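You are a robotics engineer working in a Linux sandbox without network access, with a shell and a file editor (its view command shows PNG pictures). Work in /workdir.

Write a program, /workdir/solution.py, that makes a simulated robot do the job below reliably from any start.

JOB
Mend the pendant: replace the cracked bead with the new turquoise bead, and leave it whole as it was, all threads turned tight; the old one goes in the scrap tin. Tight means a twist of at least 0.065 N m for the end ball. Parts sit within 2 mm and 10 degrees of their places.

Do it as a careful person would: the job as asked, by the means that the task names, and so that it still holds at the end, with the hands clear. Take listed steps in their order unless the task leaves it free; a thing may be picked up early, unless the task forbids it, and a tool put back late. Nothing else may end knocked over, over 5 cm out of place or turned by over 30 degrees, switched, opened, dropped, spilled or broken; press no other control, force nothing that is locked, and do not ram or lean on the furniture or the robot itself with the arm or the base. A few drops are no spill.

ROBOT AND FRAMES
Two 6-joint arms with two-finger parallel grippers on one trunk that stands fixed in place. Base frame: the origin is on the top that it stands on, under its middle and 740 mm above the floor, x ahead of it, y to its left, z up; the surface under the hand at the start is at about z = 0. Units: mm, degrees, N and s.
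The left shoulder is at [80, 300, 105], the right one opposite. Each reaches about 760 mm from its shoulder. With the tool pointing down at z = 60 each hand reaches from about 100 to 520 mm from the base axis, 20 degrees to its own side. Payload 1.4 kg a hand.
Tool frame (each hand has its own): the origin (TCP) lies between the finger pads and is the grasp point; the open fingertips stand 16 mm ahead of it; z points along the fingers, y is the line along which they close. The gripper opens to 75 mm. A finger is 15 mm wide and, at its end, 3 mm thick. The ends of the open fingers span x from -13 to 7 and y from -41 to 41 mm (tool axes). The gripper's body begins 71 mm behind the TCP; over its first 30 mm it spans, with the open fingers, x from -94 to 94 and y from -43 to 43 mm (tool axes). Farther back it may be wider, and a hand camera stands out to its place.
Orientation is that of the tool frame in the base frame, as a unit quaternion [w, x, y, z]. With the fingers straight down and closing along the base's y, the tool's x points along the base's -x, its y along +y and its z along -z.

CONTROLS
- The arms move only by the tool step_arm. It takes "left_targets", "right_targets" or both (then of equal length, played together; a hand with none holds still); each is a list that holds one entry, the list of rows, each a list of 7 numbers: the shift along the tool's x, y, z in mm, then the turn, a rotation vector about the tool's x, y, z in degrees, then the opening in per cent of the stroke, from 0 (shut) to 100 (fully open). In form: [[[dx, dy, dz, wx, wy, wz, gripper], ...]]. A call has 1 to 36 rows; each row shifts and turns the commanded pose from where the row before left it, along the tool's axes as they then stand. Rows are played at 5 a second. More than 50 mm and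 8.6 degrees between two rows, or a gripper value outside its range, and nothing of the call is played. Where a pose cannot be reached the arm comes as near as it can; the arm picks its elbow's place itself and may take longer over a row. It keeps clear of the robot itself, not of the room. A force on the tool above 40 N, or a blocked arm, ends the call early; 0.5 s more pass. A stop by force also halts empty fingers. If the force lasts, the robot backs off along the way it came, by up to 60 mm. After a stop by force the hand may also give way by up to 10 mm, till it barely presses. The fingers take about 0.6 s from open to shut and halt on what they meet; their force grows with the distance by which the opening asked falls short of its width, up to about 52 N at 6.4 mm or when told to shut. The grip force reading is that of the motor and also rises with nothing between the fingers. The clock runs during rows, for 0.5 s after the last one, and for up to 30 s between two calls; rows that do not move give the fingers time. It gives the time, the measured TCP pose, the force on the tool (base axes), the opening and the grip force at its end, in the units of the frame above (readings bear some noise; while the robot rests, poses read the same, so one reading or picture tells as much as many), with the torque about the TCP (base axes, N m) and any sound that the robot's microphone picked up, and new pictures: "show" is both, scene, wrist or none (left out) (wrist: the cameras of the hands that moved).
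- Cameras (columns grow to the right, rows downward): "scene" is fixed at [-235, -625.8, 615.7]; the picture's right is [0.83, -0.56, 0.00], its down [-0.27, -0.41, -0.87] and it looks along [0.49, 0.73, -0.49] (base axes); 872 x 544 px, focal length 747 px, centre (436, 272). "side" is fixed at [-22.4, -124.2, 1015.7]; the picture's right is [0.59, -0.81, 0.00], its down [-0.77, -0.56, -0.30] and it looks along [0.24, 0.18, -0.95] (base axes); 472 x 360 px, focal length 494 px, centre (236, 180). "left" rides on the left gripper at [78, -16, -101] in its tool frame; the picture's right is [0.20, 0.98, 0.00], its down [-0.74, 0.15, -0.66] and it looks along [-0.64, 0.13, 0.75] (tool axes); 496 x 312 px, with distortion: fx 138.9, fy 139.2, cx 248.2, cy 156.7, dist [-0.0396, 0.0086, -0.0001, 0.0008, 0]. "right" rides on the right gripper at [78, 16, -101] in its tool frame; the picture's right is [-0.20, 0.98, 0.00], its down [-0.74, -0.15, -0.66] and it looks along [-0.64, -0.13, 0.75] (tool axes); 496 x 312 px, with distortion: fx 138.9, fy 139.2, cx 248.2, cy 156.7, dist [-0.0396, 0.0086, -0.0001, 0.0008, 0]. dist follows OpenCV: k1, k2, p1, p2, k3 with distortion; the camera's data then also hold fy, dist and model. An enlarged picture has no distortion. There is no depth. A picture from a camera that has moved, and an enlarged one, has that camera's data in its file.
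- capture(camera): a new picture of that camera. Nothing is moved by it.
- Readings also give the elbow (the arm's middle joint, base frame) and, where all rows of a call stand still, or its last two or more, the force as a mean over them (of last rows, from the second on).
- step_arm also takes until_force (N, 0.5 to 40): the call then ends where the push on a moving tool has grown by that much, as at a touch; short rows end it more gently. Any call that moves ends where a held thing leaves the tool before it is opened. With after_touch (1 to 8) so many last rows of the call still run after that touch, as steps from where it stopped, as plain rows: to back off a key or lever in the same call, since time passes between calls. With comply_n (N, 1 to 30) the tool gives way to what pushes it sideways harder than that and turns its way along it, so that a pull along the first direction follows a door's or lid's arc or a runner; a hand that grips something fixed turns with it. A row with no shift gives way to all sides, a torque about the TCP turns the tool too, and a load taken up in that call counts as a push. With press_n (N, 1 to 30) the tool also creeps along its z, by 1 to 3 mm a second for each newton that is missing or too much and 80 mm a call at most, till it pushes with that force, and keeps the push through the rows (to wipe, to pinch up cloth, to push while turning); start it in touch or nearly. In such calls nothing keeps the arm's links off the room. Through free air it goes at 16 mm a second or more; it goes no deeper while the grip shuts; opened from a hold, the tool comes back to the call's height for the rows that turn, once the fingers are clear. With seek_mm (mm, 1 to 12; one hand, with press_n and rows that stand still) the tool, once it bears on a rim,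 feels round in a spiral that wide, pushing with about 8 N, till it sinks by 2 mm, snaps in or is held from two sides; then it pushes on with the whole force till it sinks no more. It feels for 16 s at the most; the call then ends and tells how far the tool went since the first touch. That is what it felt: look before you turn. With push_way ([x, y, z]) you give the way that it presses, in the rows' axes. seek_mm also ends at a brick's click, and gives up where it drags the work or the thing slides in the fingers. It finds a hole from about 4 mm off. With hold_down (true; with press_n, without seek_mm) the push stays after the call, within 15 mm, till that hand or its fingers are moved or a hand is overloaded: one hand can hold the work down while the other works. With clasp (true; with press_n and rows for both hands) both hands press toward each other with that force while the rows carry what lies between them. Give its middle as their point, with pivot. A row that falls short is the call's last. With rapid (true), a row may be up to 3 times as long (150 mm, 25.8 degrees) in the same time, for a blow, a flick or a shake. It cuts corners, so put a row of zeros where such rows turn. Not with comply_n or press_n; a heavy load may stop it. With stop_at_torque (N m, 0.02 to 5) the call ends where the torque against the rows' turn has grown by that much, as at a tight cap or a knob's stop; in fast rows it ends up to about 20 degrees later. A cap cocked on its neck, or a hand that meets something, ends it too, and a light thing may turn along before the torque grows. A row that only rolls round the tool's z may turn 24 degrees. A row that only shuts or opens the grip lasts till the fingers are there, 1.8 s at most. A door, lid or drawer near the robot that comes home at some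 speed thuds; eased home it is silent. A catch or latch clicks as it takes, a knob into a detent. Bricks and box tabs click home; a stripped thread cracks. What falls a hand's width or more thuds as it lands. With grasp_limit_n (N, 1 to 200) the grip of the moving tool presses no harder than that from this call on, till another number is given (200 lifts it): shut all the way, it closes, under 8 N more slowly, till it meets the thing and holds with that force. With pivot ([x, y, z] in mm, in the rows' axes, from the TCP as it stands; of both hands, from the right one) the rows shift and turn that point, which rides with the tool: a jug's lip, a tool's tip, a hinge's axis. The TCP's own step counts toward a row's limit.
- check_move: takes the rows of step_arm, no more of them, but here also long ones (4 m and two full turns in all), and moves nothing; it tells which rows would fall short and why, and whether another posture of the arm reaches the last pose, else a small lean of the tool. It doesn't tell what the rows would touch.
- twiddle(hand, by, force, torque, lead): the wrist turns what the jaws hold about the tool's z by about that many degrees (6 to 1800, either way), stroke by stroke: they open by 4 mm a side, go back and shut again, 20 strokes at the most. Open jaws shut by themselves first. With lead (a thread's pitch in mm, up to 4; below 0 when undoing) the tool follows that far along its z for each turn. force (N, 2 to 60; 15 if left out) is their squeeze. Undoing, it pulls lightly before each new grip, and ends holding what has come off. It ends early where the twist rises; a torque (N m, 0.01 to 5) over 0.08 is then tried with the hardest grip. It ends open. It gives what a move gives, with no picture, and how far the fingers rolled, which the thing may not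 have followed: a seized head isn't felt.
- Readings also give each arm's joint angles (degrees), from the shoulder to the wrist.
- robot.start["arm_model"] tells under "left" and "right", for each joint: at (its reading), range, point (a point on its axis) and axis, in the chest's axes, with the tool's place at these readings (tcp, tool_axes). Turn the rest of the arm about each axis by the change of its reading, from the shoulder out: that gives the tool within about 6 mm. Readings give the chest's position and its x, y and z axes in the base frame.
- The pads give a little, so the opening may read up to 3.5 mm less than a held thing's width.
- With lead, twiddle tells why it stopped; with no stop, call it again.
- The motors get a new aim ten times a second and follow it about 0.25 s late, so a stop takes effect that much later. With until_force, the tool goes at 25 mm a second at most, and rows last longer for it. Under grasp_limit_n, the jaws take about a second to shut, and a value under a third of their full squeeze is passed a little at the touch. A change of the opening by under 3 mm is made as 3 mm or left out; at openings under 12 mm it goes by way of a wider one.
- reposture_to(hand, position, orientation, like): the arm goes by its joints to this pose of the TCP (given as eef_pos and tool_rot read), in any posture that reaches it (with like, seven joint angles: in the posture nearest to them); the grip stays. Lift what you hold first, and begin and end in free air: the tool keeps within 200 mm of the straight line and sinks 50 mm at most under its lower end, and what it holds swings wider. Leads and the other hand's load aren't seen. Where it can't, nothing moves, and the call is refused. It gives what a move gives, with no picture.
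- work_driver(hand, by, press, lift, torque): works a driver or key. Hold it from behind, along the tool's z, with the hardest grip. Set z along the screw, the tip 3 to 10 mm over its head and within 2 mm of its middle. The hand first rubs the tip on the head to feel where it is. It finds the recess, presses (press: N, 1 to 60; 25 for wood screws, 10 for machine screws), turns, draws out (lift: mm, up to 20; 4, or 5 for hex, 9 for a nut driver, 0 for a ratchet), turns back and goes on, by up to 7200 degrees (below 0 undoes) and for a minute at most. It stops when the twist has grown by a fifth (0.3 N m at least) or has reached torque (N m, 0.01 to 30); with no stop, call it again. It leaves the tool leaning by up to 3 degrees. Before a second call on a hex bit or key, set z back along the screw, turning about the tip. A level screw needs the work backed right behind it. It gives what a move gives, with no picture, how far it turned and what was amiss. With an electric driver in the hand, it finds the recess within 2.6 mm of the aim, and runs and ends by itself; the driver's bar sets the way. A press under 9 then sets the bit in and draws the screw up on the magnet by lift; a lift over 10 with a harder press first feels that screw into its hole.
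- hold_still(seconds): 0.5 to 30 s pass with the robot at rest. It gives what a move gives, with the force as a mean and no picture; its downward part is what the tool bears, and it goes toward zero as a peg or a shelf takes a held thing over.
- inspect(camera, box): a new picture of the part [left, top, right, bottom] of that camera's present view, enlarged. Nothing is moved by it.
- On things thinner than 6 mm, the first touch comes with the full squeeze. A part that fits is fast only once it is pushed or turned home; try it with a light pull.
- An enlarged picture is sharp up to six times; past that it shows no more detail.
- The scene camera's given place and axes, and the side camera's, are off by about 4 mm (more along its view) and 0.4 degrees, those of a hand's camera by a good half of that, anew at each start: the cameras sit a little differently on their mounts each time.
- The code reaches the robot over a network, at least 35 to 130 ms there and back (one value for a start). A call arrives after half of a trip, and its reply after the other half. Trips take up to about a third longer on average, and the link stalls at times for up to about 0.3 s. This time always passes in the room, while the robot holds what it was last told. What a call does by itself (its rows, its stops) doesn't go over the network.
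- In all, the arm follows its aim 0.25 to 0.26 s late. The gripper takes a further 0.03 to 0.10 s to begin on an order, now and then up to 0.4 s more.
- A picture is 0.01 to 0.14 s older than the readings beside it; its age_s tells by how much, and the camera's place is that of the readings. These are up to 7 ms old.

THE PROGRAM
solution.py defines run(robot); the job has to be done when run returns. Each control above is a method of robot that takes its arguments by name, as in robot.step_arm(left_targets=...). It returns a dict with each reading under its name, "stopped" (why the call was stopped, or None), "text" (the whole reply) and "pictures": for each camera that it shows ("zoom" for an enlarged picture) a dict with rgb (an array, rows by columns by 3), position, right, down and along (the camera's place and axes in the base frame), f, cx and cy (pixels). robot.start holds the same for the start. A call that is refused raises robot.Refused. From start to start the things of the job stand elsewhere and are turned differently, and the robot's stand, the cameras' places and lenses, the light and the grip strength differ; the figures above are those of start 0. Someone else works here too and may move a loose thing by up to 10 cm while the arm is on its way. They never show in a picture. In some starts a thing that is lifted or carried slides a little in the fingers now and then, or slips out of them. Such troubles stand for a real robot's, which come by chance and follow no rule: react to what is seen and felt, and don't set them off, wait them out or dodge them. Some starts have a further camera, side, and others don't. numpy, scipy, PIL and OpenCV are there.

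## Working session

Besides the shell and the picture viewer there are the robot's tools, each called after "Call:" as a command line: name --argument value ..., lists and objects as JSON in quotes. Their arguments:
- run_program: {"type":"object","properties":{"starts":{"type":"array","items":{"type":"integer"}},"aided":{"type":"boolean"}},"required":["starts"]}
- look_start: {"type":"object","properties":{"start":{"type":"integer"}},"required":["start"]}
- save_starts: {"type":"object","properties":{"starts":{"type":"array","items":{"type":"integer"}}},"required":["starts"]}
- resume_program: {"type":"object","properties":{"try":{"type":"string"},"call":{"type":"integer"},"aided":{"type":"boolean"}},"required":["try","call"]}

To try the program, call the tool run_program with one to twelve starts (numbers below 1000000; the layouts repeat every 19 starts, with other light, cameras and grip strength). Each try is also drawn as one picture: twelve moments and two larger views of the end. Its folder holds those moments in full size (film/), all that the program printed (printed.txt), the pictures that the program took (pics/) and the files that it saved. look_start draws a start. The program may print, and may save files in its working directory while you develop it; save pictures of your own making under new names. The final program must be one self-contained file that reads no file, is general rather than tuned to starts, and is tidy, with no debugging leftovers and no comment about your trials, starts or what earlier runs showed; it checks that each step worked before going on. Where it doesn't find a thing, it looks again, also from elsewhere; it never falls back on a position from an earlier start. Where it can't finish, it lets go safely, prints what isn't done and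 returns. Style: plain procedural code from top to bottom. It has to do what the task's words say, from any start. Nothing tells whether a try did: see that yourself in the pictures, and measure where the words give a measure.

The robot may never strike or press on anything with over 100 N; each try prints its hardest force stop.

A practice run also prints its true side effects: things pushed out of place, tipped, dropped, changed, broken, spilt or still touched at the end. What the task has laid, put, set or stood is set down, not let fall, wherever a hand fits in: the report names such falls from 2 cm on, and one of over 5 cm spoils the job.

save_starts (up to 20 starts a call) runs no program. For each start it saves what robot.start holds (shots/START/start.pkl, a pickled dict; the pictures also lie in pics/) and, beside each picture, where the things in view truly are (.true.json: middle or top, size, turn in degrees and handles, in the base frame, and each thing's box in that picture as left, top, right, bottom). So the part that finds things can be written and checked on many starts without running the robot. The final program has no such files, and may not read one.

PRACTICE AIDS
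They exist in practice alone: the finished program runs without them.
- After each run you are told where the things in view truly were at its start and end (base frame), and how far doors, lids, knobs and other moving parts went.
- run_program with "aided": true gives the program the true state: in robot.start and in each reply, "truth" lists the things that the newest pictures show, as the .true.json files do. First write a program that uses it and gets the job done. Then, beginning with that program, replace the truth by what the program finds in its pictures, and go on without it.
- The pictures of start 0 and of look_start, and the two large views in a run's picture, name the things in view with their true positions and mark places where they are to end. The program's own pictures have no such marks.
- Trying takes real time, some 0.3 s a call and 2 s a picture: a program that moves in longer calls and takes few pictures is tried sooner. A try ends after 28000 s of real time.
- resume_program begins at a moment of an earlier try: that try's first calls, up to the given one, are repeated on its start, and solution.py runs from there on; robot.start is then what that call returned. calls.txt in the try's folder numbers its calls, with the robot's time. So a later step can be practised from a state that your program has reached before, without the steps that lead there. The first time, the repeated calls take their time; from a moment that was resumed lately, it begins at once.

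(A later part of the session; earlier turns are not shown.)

```bash
cd /workdir && cat src/c_find.py src/d_measure.py
```

```text
# ---------------------------------------------------------------- finding things by their colours

def fixed_picture(data):
    return SimpleNamespace(
        rgb=data["rgb"], f=data["f"], centre=np.array([data["cx"], data["cy"]]), position=np.array(data["position"]),
        axes=np.array([data["right"], data["down"], data["along"]]).T, gains=None, layers={}, blocks=[])


def project(picture, points):
    local = (points - picture.position) @ picture.axes
    return picture.centre + picture.f * local[..., :2] / np.maximum(local[..., 2:], 1e-3)


def rays(picture, pixels):
    return unit(np.insert((pixels - picture.centre) / picture.f, 2, 1.0, axis=-1)) @ picture.axes.T


def in_picture(picture, pixels, margin=0.0):
    return ((pixels >= margin) & (pixels < np.array(picture.rgb.shape[1::-1]) - margin)).all(axis=-1)


def pick(image, pixels):
    pixels = np.clip(pixels, 0, np.array(image.shape[1::-1]) - 1).astype(int)
    return image[pixels[..., 1], pixels[..., 0]]


def wood_gains(picture):
    """Colour gains that give the table top a standard brown, whatever the light and the camera."""
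    pixels = project(picture, grid(np.arange(60, 500, 4), np.arange(-300, 300, 4), [0]))
    colours = pick(picture.rgb, pixels[in_picture(picture, pixels)]) + 1.0
    warmth = np.log(colours[:, 0] / colours[:, 2])
    colours, warmth = colours[colours[:, 1] > 45], warmth[colours[:, 1] > 45]
    low, high = np.percentile(warmth, [50, 88])
    return np.array([140.0, 114.0, 96.0]) / np.median(colours[(warmth >= low) & (warmth <= high)], axis=0)


def ramp(values, start, end):
    return np.clip((values - start) / (end - start), 0, 1)


def colour_layers(picture):
    """For each colour name, how much each pixel has it, from 0 to 1."""
    if not picture.layers:
        gains = wood_gains(picture) if picture.gains is None else picture.gains
        red, green, blue = cv2.split(np.log(cv2.GaussianBlur(picture.rgb * gains, (0, 0), 0.7) + 6))
        light = np.exp(np.maximum(red, green))
        redness, blueness = red - green, blue - green
        lit = ramp(light, 35, 55)
        grey = np.log(picture.rgb.mean(axis=2) + 10)
        detail = (cv2.GaussianBlur(grey, (0, 0), 0.5) - cv2.GaussianBlur(grey, (0, 0), 3.0)) ** 2
        picture.layers = {
            "dark": ramp(light, 95, 60),
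            "amber": ramp(blueness, -0.5, -0.75) * ramp(redness, 0.15, 0.3),
            "green": ramp(redness, -0.15, -0.35) * ramp(blueness, 0.2, 0.1) * lit,
            "red": ramp(redness, 0.45, 0.65) * ramp(blueness, -0.6, -0.4),
            "slate": ramp(redness - blueness, 0.05, -0.08) * ramp(blueness, -0.02, 0.04) * lit,
            "pale": ramp(redness, 0.16, 0.09) * ramp(redness, -0.15, -0.05) * ramp(light, 90, 120),
            "tan": ramp(redness, -0.15, -0.05) * np.maximum(
                ramp(redness + blueness, 0.005, -0.06) * ramp(light, 80, 110),
                ramp(redness, 0.16, 0.12) * ramp(blueness, -0.02, -0.06) * ramp(light, 145, 170)),
            "silver": ramp(redness - blueness, 0.3, 0.2) * ramp(redness, -0.2, -0.1),
            "glint": ramp(np.sqrt(cv2.GaussianBlur(detail, (0, 0), 0.8)), 0.02, 0.11),
            "wood": (ramp(redness, 0.09, 0.15) * ramp(redness, 0.45, 0.35) * ramp(blueness, -0.42, -0.32) * lit),
        }
    return picture.layers


def on_leaflet(across, up):
    """Points of the leaflet's leaning face, measured from the middle of its lower edge."""
    points = grid(across, up)
    return np.stack([points[:, 0], 0.485 * points[:, 1], 0.875 * points[:, 1]], axis=1)


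# A pattern lists a thing's colours: the colour, its weight, and the points of the thing that have it.
LEAFLET = [("dark", 0.5, on_leaflet([115, 185], [40, 65, 90])),
           ("dark", 0.5, np.vstack([on_leaflet([-172, -128], [163]), on_leaflet([20, 75], [36]),
                                    on_leaflet([-13], [265]), on_leaflet([-50], [215])])),
           ("pale", 1.0, np.vstack([on_leaflet([-195, -105, -80, -20, 10, 90], [70, 100, 200, 230]),
                                    on_leaflet([60, 120, 180], [295]), on_leaflet([120, 190], [215, 14])])),
           ("amber", 0.5, np.vstack([on_leaflet([-117], [131]), on_leaflet([-153], [80])])),
           ("green", 0.3, np.vstack([on_leaflet([-153], [28]), on_leaflet([184], [265]), on_leaflet([48], [98])])),
           ("wood", 0.6, grid(np.linspace(-200, 200, 9), [-14], [0]))]
TRAY = [("tan", 1.0, np.vstack([frame(66, 56, 11, 7), frame(55, 45, TRAY_FLOOR), frame(30, 25, TRAY_FLOOR, 3)])),
        ("tan", -1.0, np.vstack([frame(75, 65, 7, 7), frame(88, 78, 0)]))]
TIN = [("red", 1.0, np.vstack([frame(20, 20, 6, 3), frame(34, 34, 8), frame(40, 40, 14, 7)])),
       ("red", -1.0, np.vstack([frame(51, 51, 12, 7), frame(60, 60, 8, 7)]))]
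CLAMP = [("slate", 1.0, np.vstack([frame(41, 31, 12, 7), frame(34, 25, 14)])),
         ("slate", -1.0, np.vstack([frame(51, 41, 8, 7), frame(60, 50, 8, 7)]))]


def pendant_pattern(stack):
    beads = [(part.colour, 1.0, ring(0.8 * part.radius, part.seat, 8)) for part in stack if part.colour != "silver"]
    base = [("slate", 1.0, np.vstack([ring(28, 14), ring(35, 14)])), ("slate", -1.0, ring(62, 8))]
    return [(colour, weight / (len(beads) + 1), points) for colour, weight, points in beads + base]


def part_pattern(part):
    height, colour = part.half + TRAY_FLOOR / 2, "glint" if part is BALL else part.colour
    inside = np.vstack([ring(share * part.radius, height, 8) for share in (0.4, 0.8)])
    around = ring(part.radius + 10, height)
    return [(colour, 1.0, inside), (colour, -1.0, around)] + [("red", -1.0, around)] * (part is not CRACKED)


def hidden(job, picture, points):
    """Which points lie behind the leaflet or a held part, seen from this camera."""
    out = np.zeros(points.shape[:-1], bool)
    for centre, radius in picture.blocks:
        out |= length(np.cross(unit(points - picture.position), centre - picture.position)) < radius + 2
    if job.leaflet is not None:
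        axes = rotation([0, 0, job.leaflet[2]]) @ rotation([-29.0, 0, 0])
        eye, local = (picture.position - above(job.leaflet, 0)) @ axes, (points - above(job.leaflet, 0)) @ axes
        share = eye[1] / (eye[1] - local[..., 1] + 1e-6)
        across, _, up = np.moveaxis(eye + share[..., None] * (local - eye), -1, 0)
        out |= (share > 0) & (share < 1.01) & (np.abs(across) < 225) & (up > -5) & (up < 320)
    return out


def pattern_score(job, pictures, pattern, places):
    """How well the pictures show the pattern at each place: about 1 at best."""
    score = np.zeros(len(places))
    for colour, weight, points in pattern:
        points, total, seen = placed(points, places), 0.0, 0.0
        for picture in pictures:
            pixels = project(picture, points)
            shown = in_picture(picture, pixels) * 1.0
            if pattern is not LEAFLET:
                shown *= ~hidden(job, picture, points)
            tint = pick(colour_layers(picture)[colour], pixels)
            if colour != "dark":
                shown *= 1 - pick(colour_layers(picture)["dark"], pixels) * (1 - tint)
            total = total + (tint * shown).sum(axis=1)
            seen = seen + shown.sum(axis=1)
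        doubt = 0.12 * points.shape[1]
        score += weight * (total + doubt * (weight < 0) * 0.5) / (seen + doubt)
    return score


def search(job, pictures, pattern, around, reach, step, turns=(0.0,), allowed=None):
    """The place (x, y, turn) within reach that shows the pattern best, and its score."""
    span = np.arange(-reach, reach + 1, step)
    places = grid(around[0] + span, around[1] + span, turns)
    places = places[length(places[:, :2] - around[:2]) <= reach]
    if allowed:
        places = places[allowed(places)]
    if not len(places):
        return np.r_[around[:2], 0.0], -np.inf
    spacing = np.array([step, step, turns[1] - turns[0] if len(turns) > 1 else 0.0])
    nudges = np.unique(grid(*[[-1, 0, 1]] * 3) * spacing, axis=0)
    for keep in (200, 40, 8, 1):
        scores = np.concatenate([pattern_score(job, pictures, pattern, some)
                                 for some in np.array_split(places, len(places) // 20000 + 1)])
        best, nudges = places[np.argsort(-scores)[:keep]], nudges / 2
        places = (best[:, None] + nudges).reshape(-1, 3)
    return best[0], scores.max()


# ---------------------------------------------------------------- measuring with the hand camera

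def lens_pose(arm, joints, offset, mount):
    position, axes, _ = forward(arm, joints + offset)
    return position + axes @ (arm.lens + mount[:3]), axes @ rotation(mount[3:]) @ arm.lens_axes


def place_picture(arm, picture):
    """Give a hand picture the camera's place as it is best known now."""
    picture.position, picture.axes = lens_pose(arm, picture.motors - arm.backlash * picture.lag, arm.offset, arm.mount)
    return picture


def held_centre(arm):
    position, axes = tool_pose(arm)
    return position + axes @ arm.hold


def hand_picture(arm, point=None, zoom=1.0, nominal=False):
    """The whole view, or an enlarged part round a point."""
    raw = arm.robot.start["pictures"][arm.side]
    size = np.array(raw["rgb"].shape[1::-1])
    box, corner = np.ceil(size / zoom), np.zeros(2)
    if point is not None:
        position, axes = lens_pose(arm, arm.joints, arm.offset, arm.mount * (not nominal))
        local = (point - position) @ axes
        slope = local[:2] / local[2]
        pixel = [raw["cx"], raw["cy"]] + raw["f"] * slope * (1 + raw["dist"][0] * (slope @ slope))
        corner = np.clip(np.round(pixel - box / 2), 0, size - box)
    reply = arm.robot.inspect(camera=arm.side, box=np.r_[corner, corner + box].astype(int).tolist())
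    picture = fixed_picture(reply["pictures"]["zoom"])
    picture.motors, picture.lag, picture.gains = arm.motors, arm.lag, arm.gains
    picture.blocks = [(held_centre(arm), arm.held.radius + 1.0)] if arm.held else []
    return place_picture(arm, picture)


def behind_fingers(arm, picture, points):
    position, axes = tool_pose(arm)
    way = picture.position + (points - picture.position)[:, None] * np.linspace(0.3, 1.03, 150)[:, None]
    x, y, z = np.moveaxis((way - position) @ axes, -1, 0)
    y = np.abs(y) - arm.gap / 2
    return ((z < 17.5) & (x < 8.5) & (y > -0.8) & (y < 4.5 + 0.3 * (16 - z))).any(axis=1)


def outlines(arm, picture, parts, centres, blocks):
    """The spheres' outline points that the camera sees freely, and for each the number of its part."""
    circle = ring(1.0, count=120)
    spheres = [(centre, part.radius) for centre, part in zip(centres, parts)] + list(blocks)
    points, numbers = [], []
    for number, (part, centre) in enumerate(zip(parts, centres)):
        sight = unit(centre - picture.position)
        across = unit(np.cross(sight, picture.axes[:, 1]))
        sine = part.radius / length(centre - picture.position)
        rim = centre + part.radius * (circle @ [across, np.cross(sight, across), sight] * np.sqrt(1 - sine ** 2)
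                                      - sight * sine)
        free = (np.abs(rim[:, 2] - centre[2]) < part.half - 0.7) & ~behind_fingers(arm, picture, rim)
        for other, radius in spheres:
            if length(other - picture.position) < length(centre - picture.position):
                free &= length(np.cross(unit(rim - picture.position), other - picture.position)) > radius + 0.6
        free &= in_picture(picture, project(picture, rim), 8)
        points.append(rim[free])
        numbers += [number] * free.sum()
    return np.vstack(points), np.array(numbers, int)


def nearest_edges(image, pixels, normals, reach):
    """The strongest colour edge along each normal, and its strength."""
    steps = np.arange(-reach, reach + 0.01, 0.25)
    profiles = 0
    for aside in (-1.5, 0, 1.5):
        where = pixels[:, None] + steps[:, None] * normals[:, None] + aside * normals[:, None, ::-1] * [1, -1] - 0.5
        profiles = profiles + cv2.remap(image, where.astype(np.float32), None, cv2.INTER_LINEAR,
                                        borderMode=cv2.BORDER_REPLICATE) / 3
    slopes = 4 * length(gaussian_filter1d(profiles, 2.5, axis=1, order=1, mode="nearest"))
    peak = np.argmax(slopes * np.exp(-0.8 * (steps / reach) ** 2), axis=1).clip(1, len(steps) - 2)
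    before, at, after = (slopes[np.arange(len(peak)), peak + k] for k in (-1, 0, 1))
    shift = steps[peak] + 0.25 * np.clip((before - after) / (2 * np.minimum(before - 2 * at + after, -1e-6)), -1, 1)
    return pixels + shift[:, None] * normals, at


def best_shift(picture, parts, centres, points, numbers, spread):
    """The shift, within the spread across and along the line of sight, that lays the outlines on edges."""
    image = cv2.GaussianBlur(picture.rgb.astype(np.float32), (0, 0), 1.5)
    slope = (cv2.Sobel(image, -1, 1, 0) + 1j * cv2.Sobel(image, -1, 0, 1)) / 8
    grain = (slope ** 2).sum(axis=2)
    grain /= np.abs(grain) + 4
    sight = unit(centres.mean(axis=0) - picture.position)
    across = unit(np.cross(sight, picture.axes[:, 1]))
    span = np.arange(-spread[0], spread[0] + 0.1, 0.35)
    shifts = grid(span, span, np.arange(-spread[1], spread[1] + 0.1, 4.0)) @ [across, np.cross(sight, across), sight]
    normals = unit(project(picture, points) - project(picture, centres[numbers])) @ [1, 1j]
    scores = (pick(grain, project(picture, points[::2] + shifts[:, None])) * np.conj(normals[::2]) ** 2).real.mean(1)
    inner = (0.75 * points + 0.25 * centres[numbers])
    for number in set(numbers):
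        tint = pick(colour_layers(picture)[parts[number].colour],
                    project(picture, inner[numbers == number][::4] + shifts[:, None]))
        scores += 0.4 * tint.mean(axis=1) * np.mean(numbers == number)
    return shifts[np.argmax(scores)]


def measure(arm, parts, middle, spread=(4.0, 4.0), blocks=(), picture=None):
    """Fit the outlines of one part, or of parts on the pin, whose mean centre is near `middle`.

    Gives that centre, the parts' axis and how much of the outlines lies on edges; None where they aren't there.
    """
    heights = np.array([part.seat for part in parts])
    heights, axis = (heights - heights.mean())[:, None], UP
    radii = np.array([part.radius for part in parts])
    picture = picture or hand_picture(arm, middle, 6.0)
    points, numbers = outlines(arm, picture, parts, middle + heights * axis, blocks)
    if len(points) < 25:
        return None
    middle = middle + best_shift(picture, parts, middle + heights * axis, points, numbers, spread)
    image = cv2.GaussianBlur(picture.rgb.astype(np.float32), (0, 0), 0.7)
    for reach in (1.5 if len(parts) > 2 else 0.8, 0.8, 0.6, 0.4, 0.4):
        points, numbers = outlines(arm, picture, parts, middle + heights * axis, blocks)
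        if len(points) < 25:
            return None
        pixels = project(picture, points)
        normals = unit(pixels - project(picture, middle + heights[numbers] * axis))
        edges, strength = nearest_edges(image, pixels, normals,
                                        max(2.0, reach * picture.f / length(middle - picture.position)))
        sights, trust = rays(picture, edges), np.minimum(strength / 6, 1)

        def gaps(x):
            centres = x[:3] + heights[numbers] * unit(np.r_[x[3:], 1.0])
            return length(np.cross(sights, centres - picture.position)) - radii[numbers]

        x = least_squares(lambda x: np.r_[gaps(x) * trust, x[3:] * (0.3 if len(parts) > 2 else 30)],
                          np.r_[middle, axis[:2] / axis[2]], loss="cauchy", f_scale=reach / 6).x
        middle, axis = x[:3], unit(np.r_[x[3:], 1.0])
    inside = project(picture, np.linspace(middle + heights[numbers] * axis, points, 11)[2:8])
    layers, light = colour_layers(picture), np.log(pick(image, inside).mean(axis=-1) + 10)
    tint = np.mean([pick(layers[parts[number].colour], pixel) for number, pixel in zip(numbers, inside[-1])])
    shade, shine = pick(layers["dark"], inside[-1]).mean(), np.percentile(light, 97) - np.median(light)
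    match = np.mean((np.abs(gaps(x)) < 0.9 * length(middle - picture.position) / picture.f) & (strength > 1.5))
    looks_right = (arm.held is BALL or shine > 0.17) if parts == [BALL] else tint + 0.5 * shade > 0.3
    DEBUG(picture, parts, points, edges, match, tint, shine)
    if match < 0.45 or not looks_right:
        return None
    return SimpleNamespace(middle=middle, axis=axis, match=match, tint=tint, picture=picture)


def find_fingertips(arm, pictures):
    """Where the camera sees the open fingers' tips.  They are dark in every picture; the background isn't."""
    picture = place_picture(arm, pictures[-1])
    light = np.max([cv2.GaussianBlur(each.rgb.mean(axis=2), (0, 0), 1) for each in pictures], axis=0)
    position, axes = tool_pose(arm)
    for side in (-1, 1):
        tip = np.array([5.5, side * 39.6, 16.0])
        left, top = np.maximum(project(picture, position + axes @ tip).astype(int) - 35, 0)
        patch = light[top:top + 80, left:left + 70]
        dark = patch < (np.percentile(patch, 8) + np.median(patch[:15])) / 2
        count, labels = cv2.connectedComponents(dark.astype(np.uint8))
        rows, columns = np.nonzero(labels == 1 + np.argmax(np.bincount(labels[-1], minlength=count + 1)[1:]))
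        columns = columns[rows < rows.min(initial=80) + 5]
        if 30 < len(columns) < 90 and rows.min() > 0:
            pixel = np.array([left + columns.mean() + 0.5, top + rows.min()])
            arm.tips.append((tip, rays(picture, pixel) @ picture.axes))


def calibrate(job, arm):
    """Fit the joints' offsets, the camera's mount and the pendant's place to the sightings of it."""
    motors, lags, seen, axes, heights, depth_error, axis_error = (
        np.array([getattr(each, name) for each in job.sightings])
        for name in ("motors", "lag", "seen", "axis", "height", "depth_error", "axis_error"))
    doubt = np.r_[np.repeat([3.0, 3.0, 1.5, 0.3, 0.06, 0.06], 3) * (0.1 if job.calibrated else 1.0), 12.0, 12.0]

    def misfit(x):
        lenses, lens_axes = lens_pose(arm, motors - x[12:18] * lags, x[:6], x[6:12])
        miss = turned(lens_axes.swapaxes(1, 2), above(x[18:], 0) + heights[:, None] * UP - lenses) - seen
        depth = (miss * unit(seen)).sum(axis=1, keepdims=True)
        lens, turn = arm.lens + x[6:9], rotation(x[9:12]) @ arm.lens_axes
        return np.concatenate(
            [(miss - depth * unit(seen)).ravel() / 0.4, depth[:, 0] / depth_error,
             (np.degrees(turned(lens_axes, axes)[:, :2]) / axis_error[:, None]).ravel(),
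             *[np.cross(turn @ sight, tip - lens) / 0.15 for tip, sight in arm.tips],
             (x - job.prior) / doubt])

    x = least_squares(misfit, np.r_[arm.offset, arm.mount, arm.backlash, job.pendant], loss="soft_l1", f_scale=2).x
    aim = arm.joints + arm.slack
    arm.offset, arm.mount, arm.backlash, job.pendant = x[:6], x[6:12], x[12:18], x[18:]
    arm.joints = arm.motors - arm.backlash * arm.lag
    arm.slack = aim - arm.joints


def note_sighting(job, arm, parts, fit):
    """Calibrate anew with one more view of the beads on the pin."""
    picture = fit.picture
    seen = (fit.middle - picture.position) @ picture.axes
    size = sum(part.radius for part in parts if part.colour != "silver") + 4.0
    job.sightings.append(SimpleNamespace(
        motors=picture.motors, lag=picture.lag, seen=seen, axis=fit.axis @ picture.axes,
        height=np.mean([part.seat for part in parts]), depth_error=0.8 + (length(seen) / 150) ** 2 * 200 / size ** 2,
        axis_error={3: 2.0, 4: 1.0, 5: 0.7}.get(len(parts), 1e3)))
    calibrate(job, arm)


def at_height(fit, height):
    """Where the line of sight to a fitted centre passes a known height."""
    sight = fit.middle - fit.picture.position
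    return fit.picture.position + sight * (height - fit.picture.position[2]) / sight[2]
```

```bash
cd /workdir && cat src/e_plan.py src/f_look.py
```

```text
# ---------------------------------------------------------------- keeping clear of things

TRAVEL_HEIGHT = 172.0


def rod(start, end, radius):
    """A rod as a row of spheres: x, y, z and radius."""
    count = int(length(np.subtract(end, start)) / 12) + 2
    return np.c_[np.linspace(start, end, count), np.full(count, radius)]


def other_arm(job, arm):
    return job.arms["left" if arm.side == "right" else "right"]


def arm_spheres(arm):
    position, axes = tool_pose(arm)
    elbow, wrist = arm.reply[arm.side + "_elbow"], position - 220 * axes[:, 2]
    return np.vstack([rod(above(arm.points[0], 105), elbow, 45), rod(elbow, wrist, 45), rod(wrist, position, 100)])


def obstacles(job, arm, goal=(0.0, 0.0)):
    """What the hand must keep clear of, apart from the parts at its goal."""
    spheres = [rod([0, 0, 0], [0, 0, 70], 55), rod([0, 0, 60], [-90, 0, 400], 38), arm_spheres(other_arm(job, arm))]
    spheres += [rod(above(each.points[0], 0), above(each.points[0], 105), 52) for each in job.arms.values()]
    spheres.append(rod(above(job.pendant, 20), above(job.pendant, 30), 30))
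    if length(job.pendant - goal[:2]) > 1:
        spheres.append(rod(above(job.pendant, 50), above(job.pendant, 122), 12))
    spheres += [np.r_[centre, part.radius] for part, centre in job.lying.items() if length(centre[:2] - goal[:2]) > 1]
    for place, points in ((job.leaflet, on_leaflet(np.arange(-210, 211, 14), np.arange(0, 304, 15))),
                          (job.tray, frame(68, 58, 11, 30)), (job.tin, frame(44, 44, 16, 20)),
                          (job.clamp, frame(44, 34, 12, 20))):
        if place is not None:
            spheres.append(np.c_[placed(points, place), np.full(len(points), 2.0)])
    return np.vstack(spheres)


def clearance(arm, spheres, position, axes, gap):
    """The hand's least distance from the obstacles; boxes stand for its fingers, camera and wrist."""
    half = gap / 2
    boxes = np.array([[-14, 7, half + 5, 6, 16], [-30, 8, half + 14, -15, 6], [-55, 9, half + 22, -32, -15],
                      [-96, 10, max(half + 32, 48), -80, -32], [0, 100, 35, -122, -82], [-80, -8, 36, -300, -80]])
    low, high = boxes[:, [0, 2, 3]] * [1, -1, 1], boxes[:, [1, 2, 4]]
    local = ((spheres[:, :3] - position) @ axes)[:, None]
    to_boxes = length(np.maximum(np.maximum(low - local, local - high), 0)).min(axis=1)
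    wrist = position + axes @ [-44, 0, -160]
    to_motor = length(spheres[:, :3] - wrist - 65 * unit(above(wrist - arm.points[0], 0))) - 42
    return (np.minimum(to_boxes, to_motor) - spheres[:, 3]).min()


def posture(arm, position, axes):
    """True joint angles for a pose anywhere, and how far they miss it."""
    swing = (bearing(arm, position) - bearing(arm, arm.tcp)) * arm.axes[0][2]
    return inverse(arm, position, axes, arm.at + np.eye(6)[0] * swing)


def reachable(arm, position, axes):
    """Whether the joints reach a pose from above, and the robot finds it clear of itself."""
    joints, misses = zip(*[posture(arm, position + UP * rise, axes) for rise in (35, -4)])
    if max(misses) > 0.5:
        return False
    way = np.linspace(arm.joints + arm.slack, joints[0] - arm.offset, 4)
    verdict = arm.robot.check_move(**rows_through(arm, [*way, joints[1] - arm.offset]))["text"]
    SAY('check_move', verdict[:150], quiet=True)
    return not re.search(r"fall short: row [\d, ]*4", verdict)


def choose_grip(job, arm, point, depth, gap, leans):
    """The roll and lean with which the hand best gets at a point from above, and how much room it has there."""
    spheres, choices = obstacles(job, arm, point), []
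    for lean, roll in grid(leans, np.arange(-105, 106, 7.5)):
        axes = hand_axes(arm, point, roll, lean)
        position = point - depth * axes[:, 2]
        room = min(clearance(arm, spheres, position + UP * rise, axes, gap) + rise / 8 for rise in (0, 30, 60))
        cost = 2 * lean + 0.1 * abs(roll) + 40 * np.exp(-room / 10) + 200 * (room < 2)
        choices.append((cost, roll, lean, room, position, axes))
    for _, roll, lean, room, position, axes in sorted(choices, key=lambda choice: choice[0]):
        if reachable(arm, position, axes):
            return roll, lean, room
    return 0.0, leans[0], -np.inf


def travel(job, arm, position, roll=0.0, lean=0.0):
    """Go to a pose by the simplest way that is clear: straight, over the top, or drawn in toward the foot."""
    start, start_axes = tool_pose(arm)
    local = hand_axes(arm, start).T @ start_axes
    here = np.r_[start, np.degrees(np.arctan2(-local[0, 1], local[1, 1])), np.degrees(np.arcsin(local[2, 0]))]
    there = np.r_[position, roll, lean]
    high = [np.r_[end[:2], max(end[2], TRAVEL_HEIGHT), end[3:]] for end in (here, there)]
    routes = [[here, np.r_[there[:2], max(here[2], there[2]), there[3:]], there] if here[2] > there[2] else
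              [here, np.r_[here[:2], there[2], here[3:]], there], [here, *high, there]]
    for radius, swing in grid([260, 200], [0, -12, 12]):
        angle = np.radians(bearing(arm, start) + swing)
        inner = np.r_[arm.points[0][:2] + radius * np.array([np.cos(angle), np.sin(angle)]), TRAVEL_HEIGHT, here[3], 0]
        routes.append([here, inner, high[1], there])
    spheres, choices = obstacles(job, arm), []
    for route in routes:
        steps = []
        for first, second in zip(route, route[1:]):
            count = int(np.ceil(max(length(second[:3] - first[:3]) / 16, np.abs(second - first)[3:].max() / 3.5)))
            steps += [first + share * (second - first) for share in eased(count + 1)] if count else []
        poses = [(step[:3], hand_axes(arm, step, *step[3:])) for step in steps or [there]]
        rooms = np.array([clearance(arm, spheres, *pose, arm.gap) for pose in [(start, start_axes)] + poses])
        wanted = np.minimum(min(rooms[0], 40.0), rooms[-1]) if job.calibrated else min(rooms[0], 45.0, rooms[-1])
        choices.append((min(rooms.min() - min(wanted, 14.0 if job.calibrated else 45.0) + 2, 0.0), poses))
    poses = max(choices, key=lambda choice: choice[0])[1]
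    follow(arm, joint_path(arm, poses))


def make_way(job, arm, place):
    """If the other arm is in the way to a place, draw it in and raise it.  There may be a wall beside it."""
    other, axes = other_arm(job, arm), hand_axes(arm, place)
    room = min(clearance(arm, arm_spheres(other), above(place, height), axes, 75) for height in (20, TRAVEL_HEIGHT))
    if room < 30 and not other.raised:
        other.raised = True
        travel(job, other, above(other.points[0], TRAVEL_HEIGHT) + [210, 0, 0])
        joints, raised = other.joints, np.array([0.0, -15.0, 55.0, 30.0, 90.0, 0.0])
        follow(other, [joints + share * (raised - joints) for share in eased(24)])


# ---------------------------------------------------------------- looking at the work

TABLE_MIDDLE = np.array([300.0, 0.0])


def pin(job, height):
    return above(job.pendant, height)


def centre_of(job, part):
    return pin(job, part.seat) if part in job.stack else job.lying[part]


def measure_stack(job, arm, parts, spread):
    blocks = [(held_centre(arm), arm.held.radius + 1.0)] if arm.held else []
    blocks += [(pin(job, part.seat + 1.0), part.radius + 1.0) for part in job.stack if part.seat > parts[-1].seat]
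    return measure(arm, parts, pin(job, np.mean([part.seat for part in parts])), spread, blocks)


def beads(job):
    return [part for part in job.stack if part is not BALL]


def sight_pendant(job, arm, spread=(3.0, 4.0)):
    """Measure the beads on the pin where they are expected, and correct the pendant's place."""
    fit = measure_stack(job, arm, beads(job), spread)
    if not fit:
        job.unsure.add("pendant")
        raise Setback("the pendant isn't where it was")
    job.pendant = at_height(fit, np.mean([part.seat for part in beads(job)]))[:2]


def sight_part(job, arm, part, spread):
    if part in job.stack:
        return sight_pendant(job, arm, spread)
    fit = measure(arm, [part], job.lying[part], spread)
    if not fit:
        job.unsure.add(part)
        raise Setback("the %s isn't where it was" % part.name)
    job.lying[part] = at_height(fit, job.lying[part][2])
    return fit


def before_leaflet(job, places, margin):
    """Which places are at least so far from the ground that the leaflet stands on."""
    across, behind, _ = ((np.c_[places[:, :2], 0 * places[:, 0]] - above(job.leaflet, 0))
                         @ rotation(UP * job.leaflet[2])).T
    return (behind < -margin) | (np.abs(across) > 210 + margin)


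def floor_at(job, place):
    inside = np.abs((above(place, 0) - above(job.tray, 0)) @ rotation(UP * job.tray[2]))[:2] < [70, 60]
    return TRAY_FLOOR if inside.all() else TIN_FLOOR if length(place[:2] - job.tin[:2]) < 45 else 0.0


def view_over(job, arm, place, roll=0.0):
    """A wide view of a place, from as nearly over it as there is room."""
    make_way(job, arm, place)
    outward, spheres = unit(above(place[:2] - arm.points[0][:2], 0)), obstacles(job, arm)
    for back in sorted(range(-160, 400, 20), key=lambda back: abs(back - 25)):
        position = above(place, TRAVEL_HEIGHT) - back * outward
        axes = hand_axes(arm, position, roll)
        if clearance(arm, spheres, position, axes, arm.gap) > 20 and posture(arm, position, axes)[1] < 15:
            travel(job, arm, position, roll)
            break
    view = hand_picture(arm)
    if arm.gains is None:
        arm.gains = wood_gains(view)
    return view


def lookouts(last):
    """Where to look for a thing, and with what roll: at its last place, then all over the table."""
    spots = sorted(grid([120, 280, 440], [-240, 0, 240]), key=lambda spot: length(spot - last[:2]))
    return [(last, roll) for roll in (0, 90, -90)] + [(spot, 0) for spot in spots]


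def first_look(job, robot):
    """Find the pendant and the leaflet roughly, and pick the nearer arm."""
    job.views = [fixed_picture(robot.start["pictures"][name]) for name in ("scene", "side")
                 if name in robot.start["pictures"]]
    job.pendant = search(job, job.views[:1], pendant_pattern(job.stack), TABLE_MIDDLE, 450, 5)[0][:2]

    def faces_pendant(places):
        front = placed(np.array([[0.0, -1.0, 0.0]]), places * [0, 0, 1])[:, 0, :2]
        return (front * unit(job.pendant - places[:, :2])).sum(axis=1) > 0.3

    job.leaflet = search(job, job.views, LEAFLET, TABLE_MIDDLE, 450, 16, np.arange(0, 360, 6.0), faces_pendant)[0]
    return min(job.arms.values(), key=lambda arm: length(arm.points[0][:2] - job.pendant))


def find_pendant(job, arm):
    last = job.pendant
    for place, roll in lookouts(last):
        view = view_over(job, arm, place, roll)
        found, score = search(job, [view], pendant_pattern(job.stack), place, 160, 4,
                              allowed=lambda places: before_leaflet(job, places, 20))
        job.pendant, parts = found[:2], beads(job)[-2:]
        fit = score > 0.2 and measure_stack(job, arm, parts, (9.0, 16.0))
        SAY('pendant', found, score, bool(fit), quiet=bool(fit))
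        if fit:
            return view, parts, fit
        job.pendant = last
    raise Setback("the pendant is nowhere to be seen")


def get_bearings(job, arm):
    """Find the pendant and look at it from several sides, to calibrate the arm and its camera there."""
    view, parts, fit = find_pendant(job, arm)
    job.prior, job.sightings = np.r_[arm.offset, arm.mount, arm.backlash, job.pendant], []
    views, fingers = [view], []
    note_sighting(job, arm, parts, fit)
    if not job.calibrated:
        measure_friction(arm)
    outward = unit(above(job.pendant - arm.points[0][:2], 0))
    for back, height, roll in ((15, 168, 0), (5, 162, -95), (0, 160, -20), (0, 160, 95), (0, 158, 20)):
        travel(job, arm, pin(job, height) - back * outward, roll)
        parts = beads(job) if job.ball_loose else job.stack
        fit = measure_stack(job, arm, parts, (7.0, 8.0))
        if fit:
            note_sighting(job, arm, parts, fit)
        if not job.calibrated:
            position, axes = tool_pose(arm)
            fingers.append(hand_picture(arm, position + axes @ [5.5, 0, 16], 4.5, nominal=True))
        views.append(hand_picture(arm))
    if len(job.sightings) < 5 or not fit:
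        raise Setback("the pendant isn't where it was")
    if not job.calibrated:
        find_fingertips(arm, fingers)
        calibrate(job, arm)
    views = [place_picture(arm, view) for view in views]
    job.clamp = search(job, views, CLAMP, job.pendant, 0, 2, np.arange(0, 180, 10.0))[0]
    SAY('clamp', job.clamp, job.pendant, quiet=True)
    if not job.calibrated:
        survey(job, job.views + views)
    job.calibrated, job.lean = True, stroke_lean(job, arm)
    job.unsure.discard("pendant")


def search_tray(job, views, around, reach):
    return search(job, views, TRAY, around, reach, 10, np.arange(0, 180, 10.0),
                  lambda places: before_leaflet(job, places, 50))


def search_tin(job, views, around, reach):
    return search(job, views, TIN, around, reach, 8, np.arange(0, 90, 15.0),
                  lambda places: before_leaflet(job, places, 35))


def survey(job, views):
    """Place the other things from all the views so far."""
    job.leaflet = search(job, views, LEAFLET, job.leaflet, 30, 5, job.leaflet[2] + np.arange(-8, 9, 2.0))[0]
    job.tray = search_tray(job, views, TABLE_MIDDLE, 450)[0]
    job.tin = search_tin(job, views, TABLE_MIDDLE, 450)[0]
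    place = search(job, views, part_pattern(NEW), TABLE_MIDDLE, 450, 4,
                   allowed=lambda places: before_leaflet(job, places, 8))[0]
    job.lying[NEW] = above(place, floor_at(job, place) + NEW.half)
    job.unsure.add(NEW)
    SAY('survey', job.leaflet, job.tray, job.tin, place, quiet=True)


def find_tin(job, arm):
    for place, roll in lookouts(job.tin):
        found, score = search_tin(job, [view_over(job, arm, place, roll)], place, 160)
        SAY('tin', found, score, quiet=score > 0.55)
        if score > 0.4:
            job.tin = found
            return
    raise Setback("the scrap tin is nowhere to be seen")


def seen_on_pin(job, arm, part):
    """Whether a part sits at its place on the pin."""
    travel(job, arm, pin(job, 158), 0.0, job.lean)
    sight_pendant(job, arm, (6.0, 8.0))
    seat = pin(job, part.seat + (part is BALL))
    fit = measure(arm, [part], seat, (2.0, 0.0))
    SAY('on pin?', part.name, fit and (fit.middle - seat, fit.match, fit.tint))
    return bool(fit) and fit.match > 0.6 and fit.tint > 0.3 and length(at_height(fit, seat[2]) - seat) < 2.5


def find_part(job, arm, part):
    """Look for a loose part by its colour, and try each likely spot for its outline."""
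    if length(job.lying[part][:2] - job.pendant) < 25 and seen_on_pin(job, arm, part):
        job.stack.append(part)
        job.unsure.discard(part)
        del job.lying[part]
        return
    last = job.lying.pop(part)
    for place, roll in lookouts(last):
        view = view_over(job, arm, place, roll)
        tray, score = search_tray(job, [view], place, 200)
        SAY('tray', tray, score, quiet=True)
        if score > 0.5:
            job.tray = tray
        view.blocks += [(pin(job, each.seat), each.radius + 6.0) for each in job.stack]
        tried = [centre[:2] for centre in job.lying.values()] + job.refuted + [job.pendant]

        def allowed(places):
            return before_leaflet(job, places, 4) & (length(places[:, None, :2] - tried).min(axis=1) > 13)

        for reach in (130, 130, 220, 220):
            found, score = search(job, [view], part_pattern(part), place, reach, 3, allowed=allowed)
            centre = above(found, floor_at(job, found) + part.half)
            fit = score > 0.25 and measure(arm, [part], centre, (9.0, 12.0))
            SAY('part', part.name, found, score, fit and fit.middle, quiet=bool(fit) and score > 0.6)
            if fit and fit.tint > 0.35 and fit.match > (0.7 if part is BALL else 0.5) and abs(fit.middle[2]) < 60:
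                job.lying[part] = at_height(fit, centre[2])
                job.unsure.discard(part)
                return
            tried.append(found[:2])
    job.lying[part] = last
    raise Setback("the %s is nowhere to be seen" % part.name)
```

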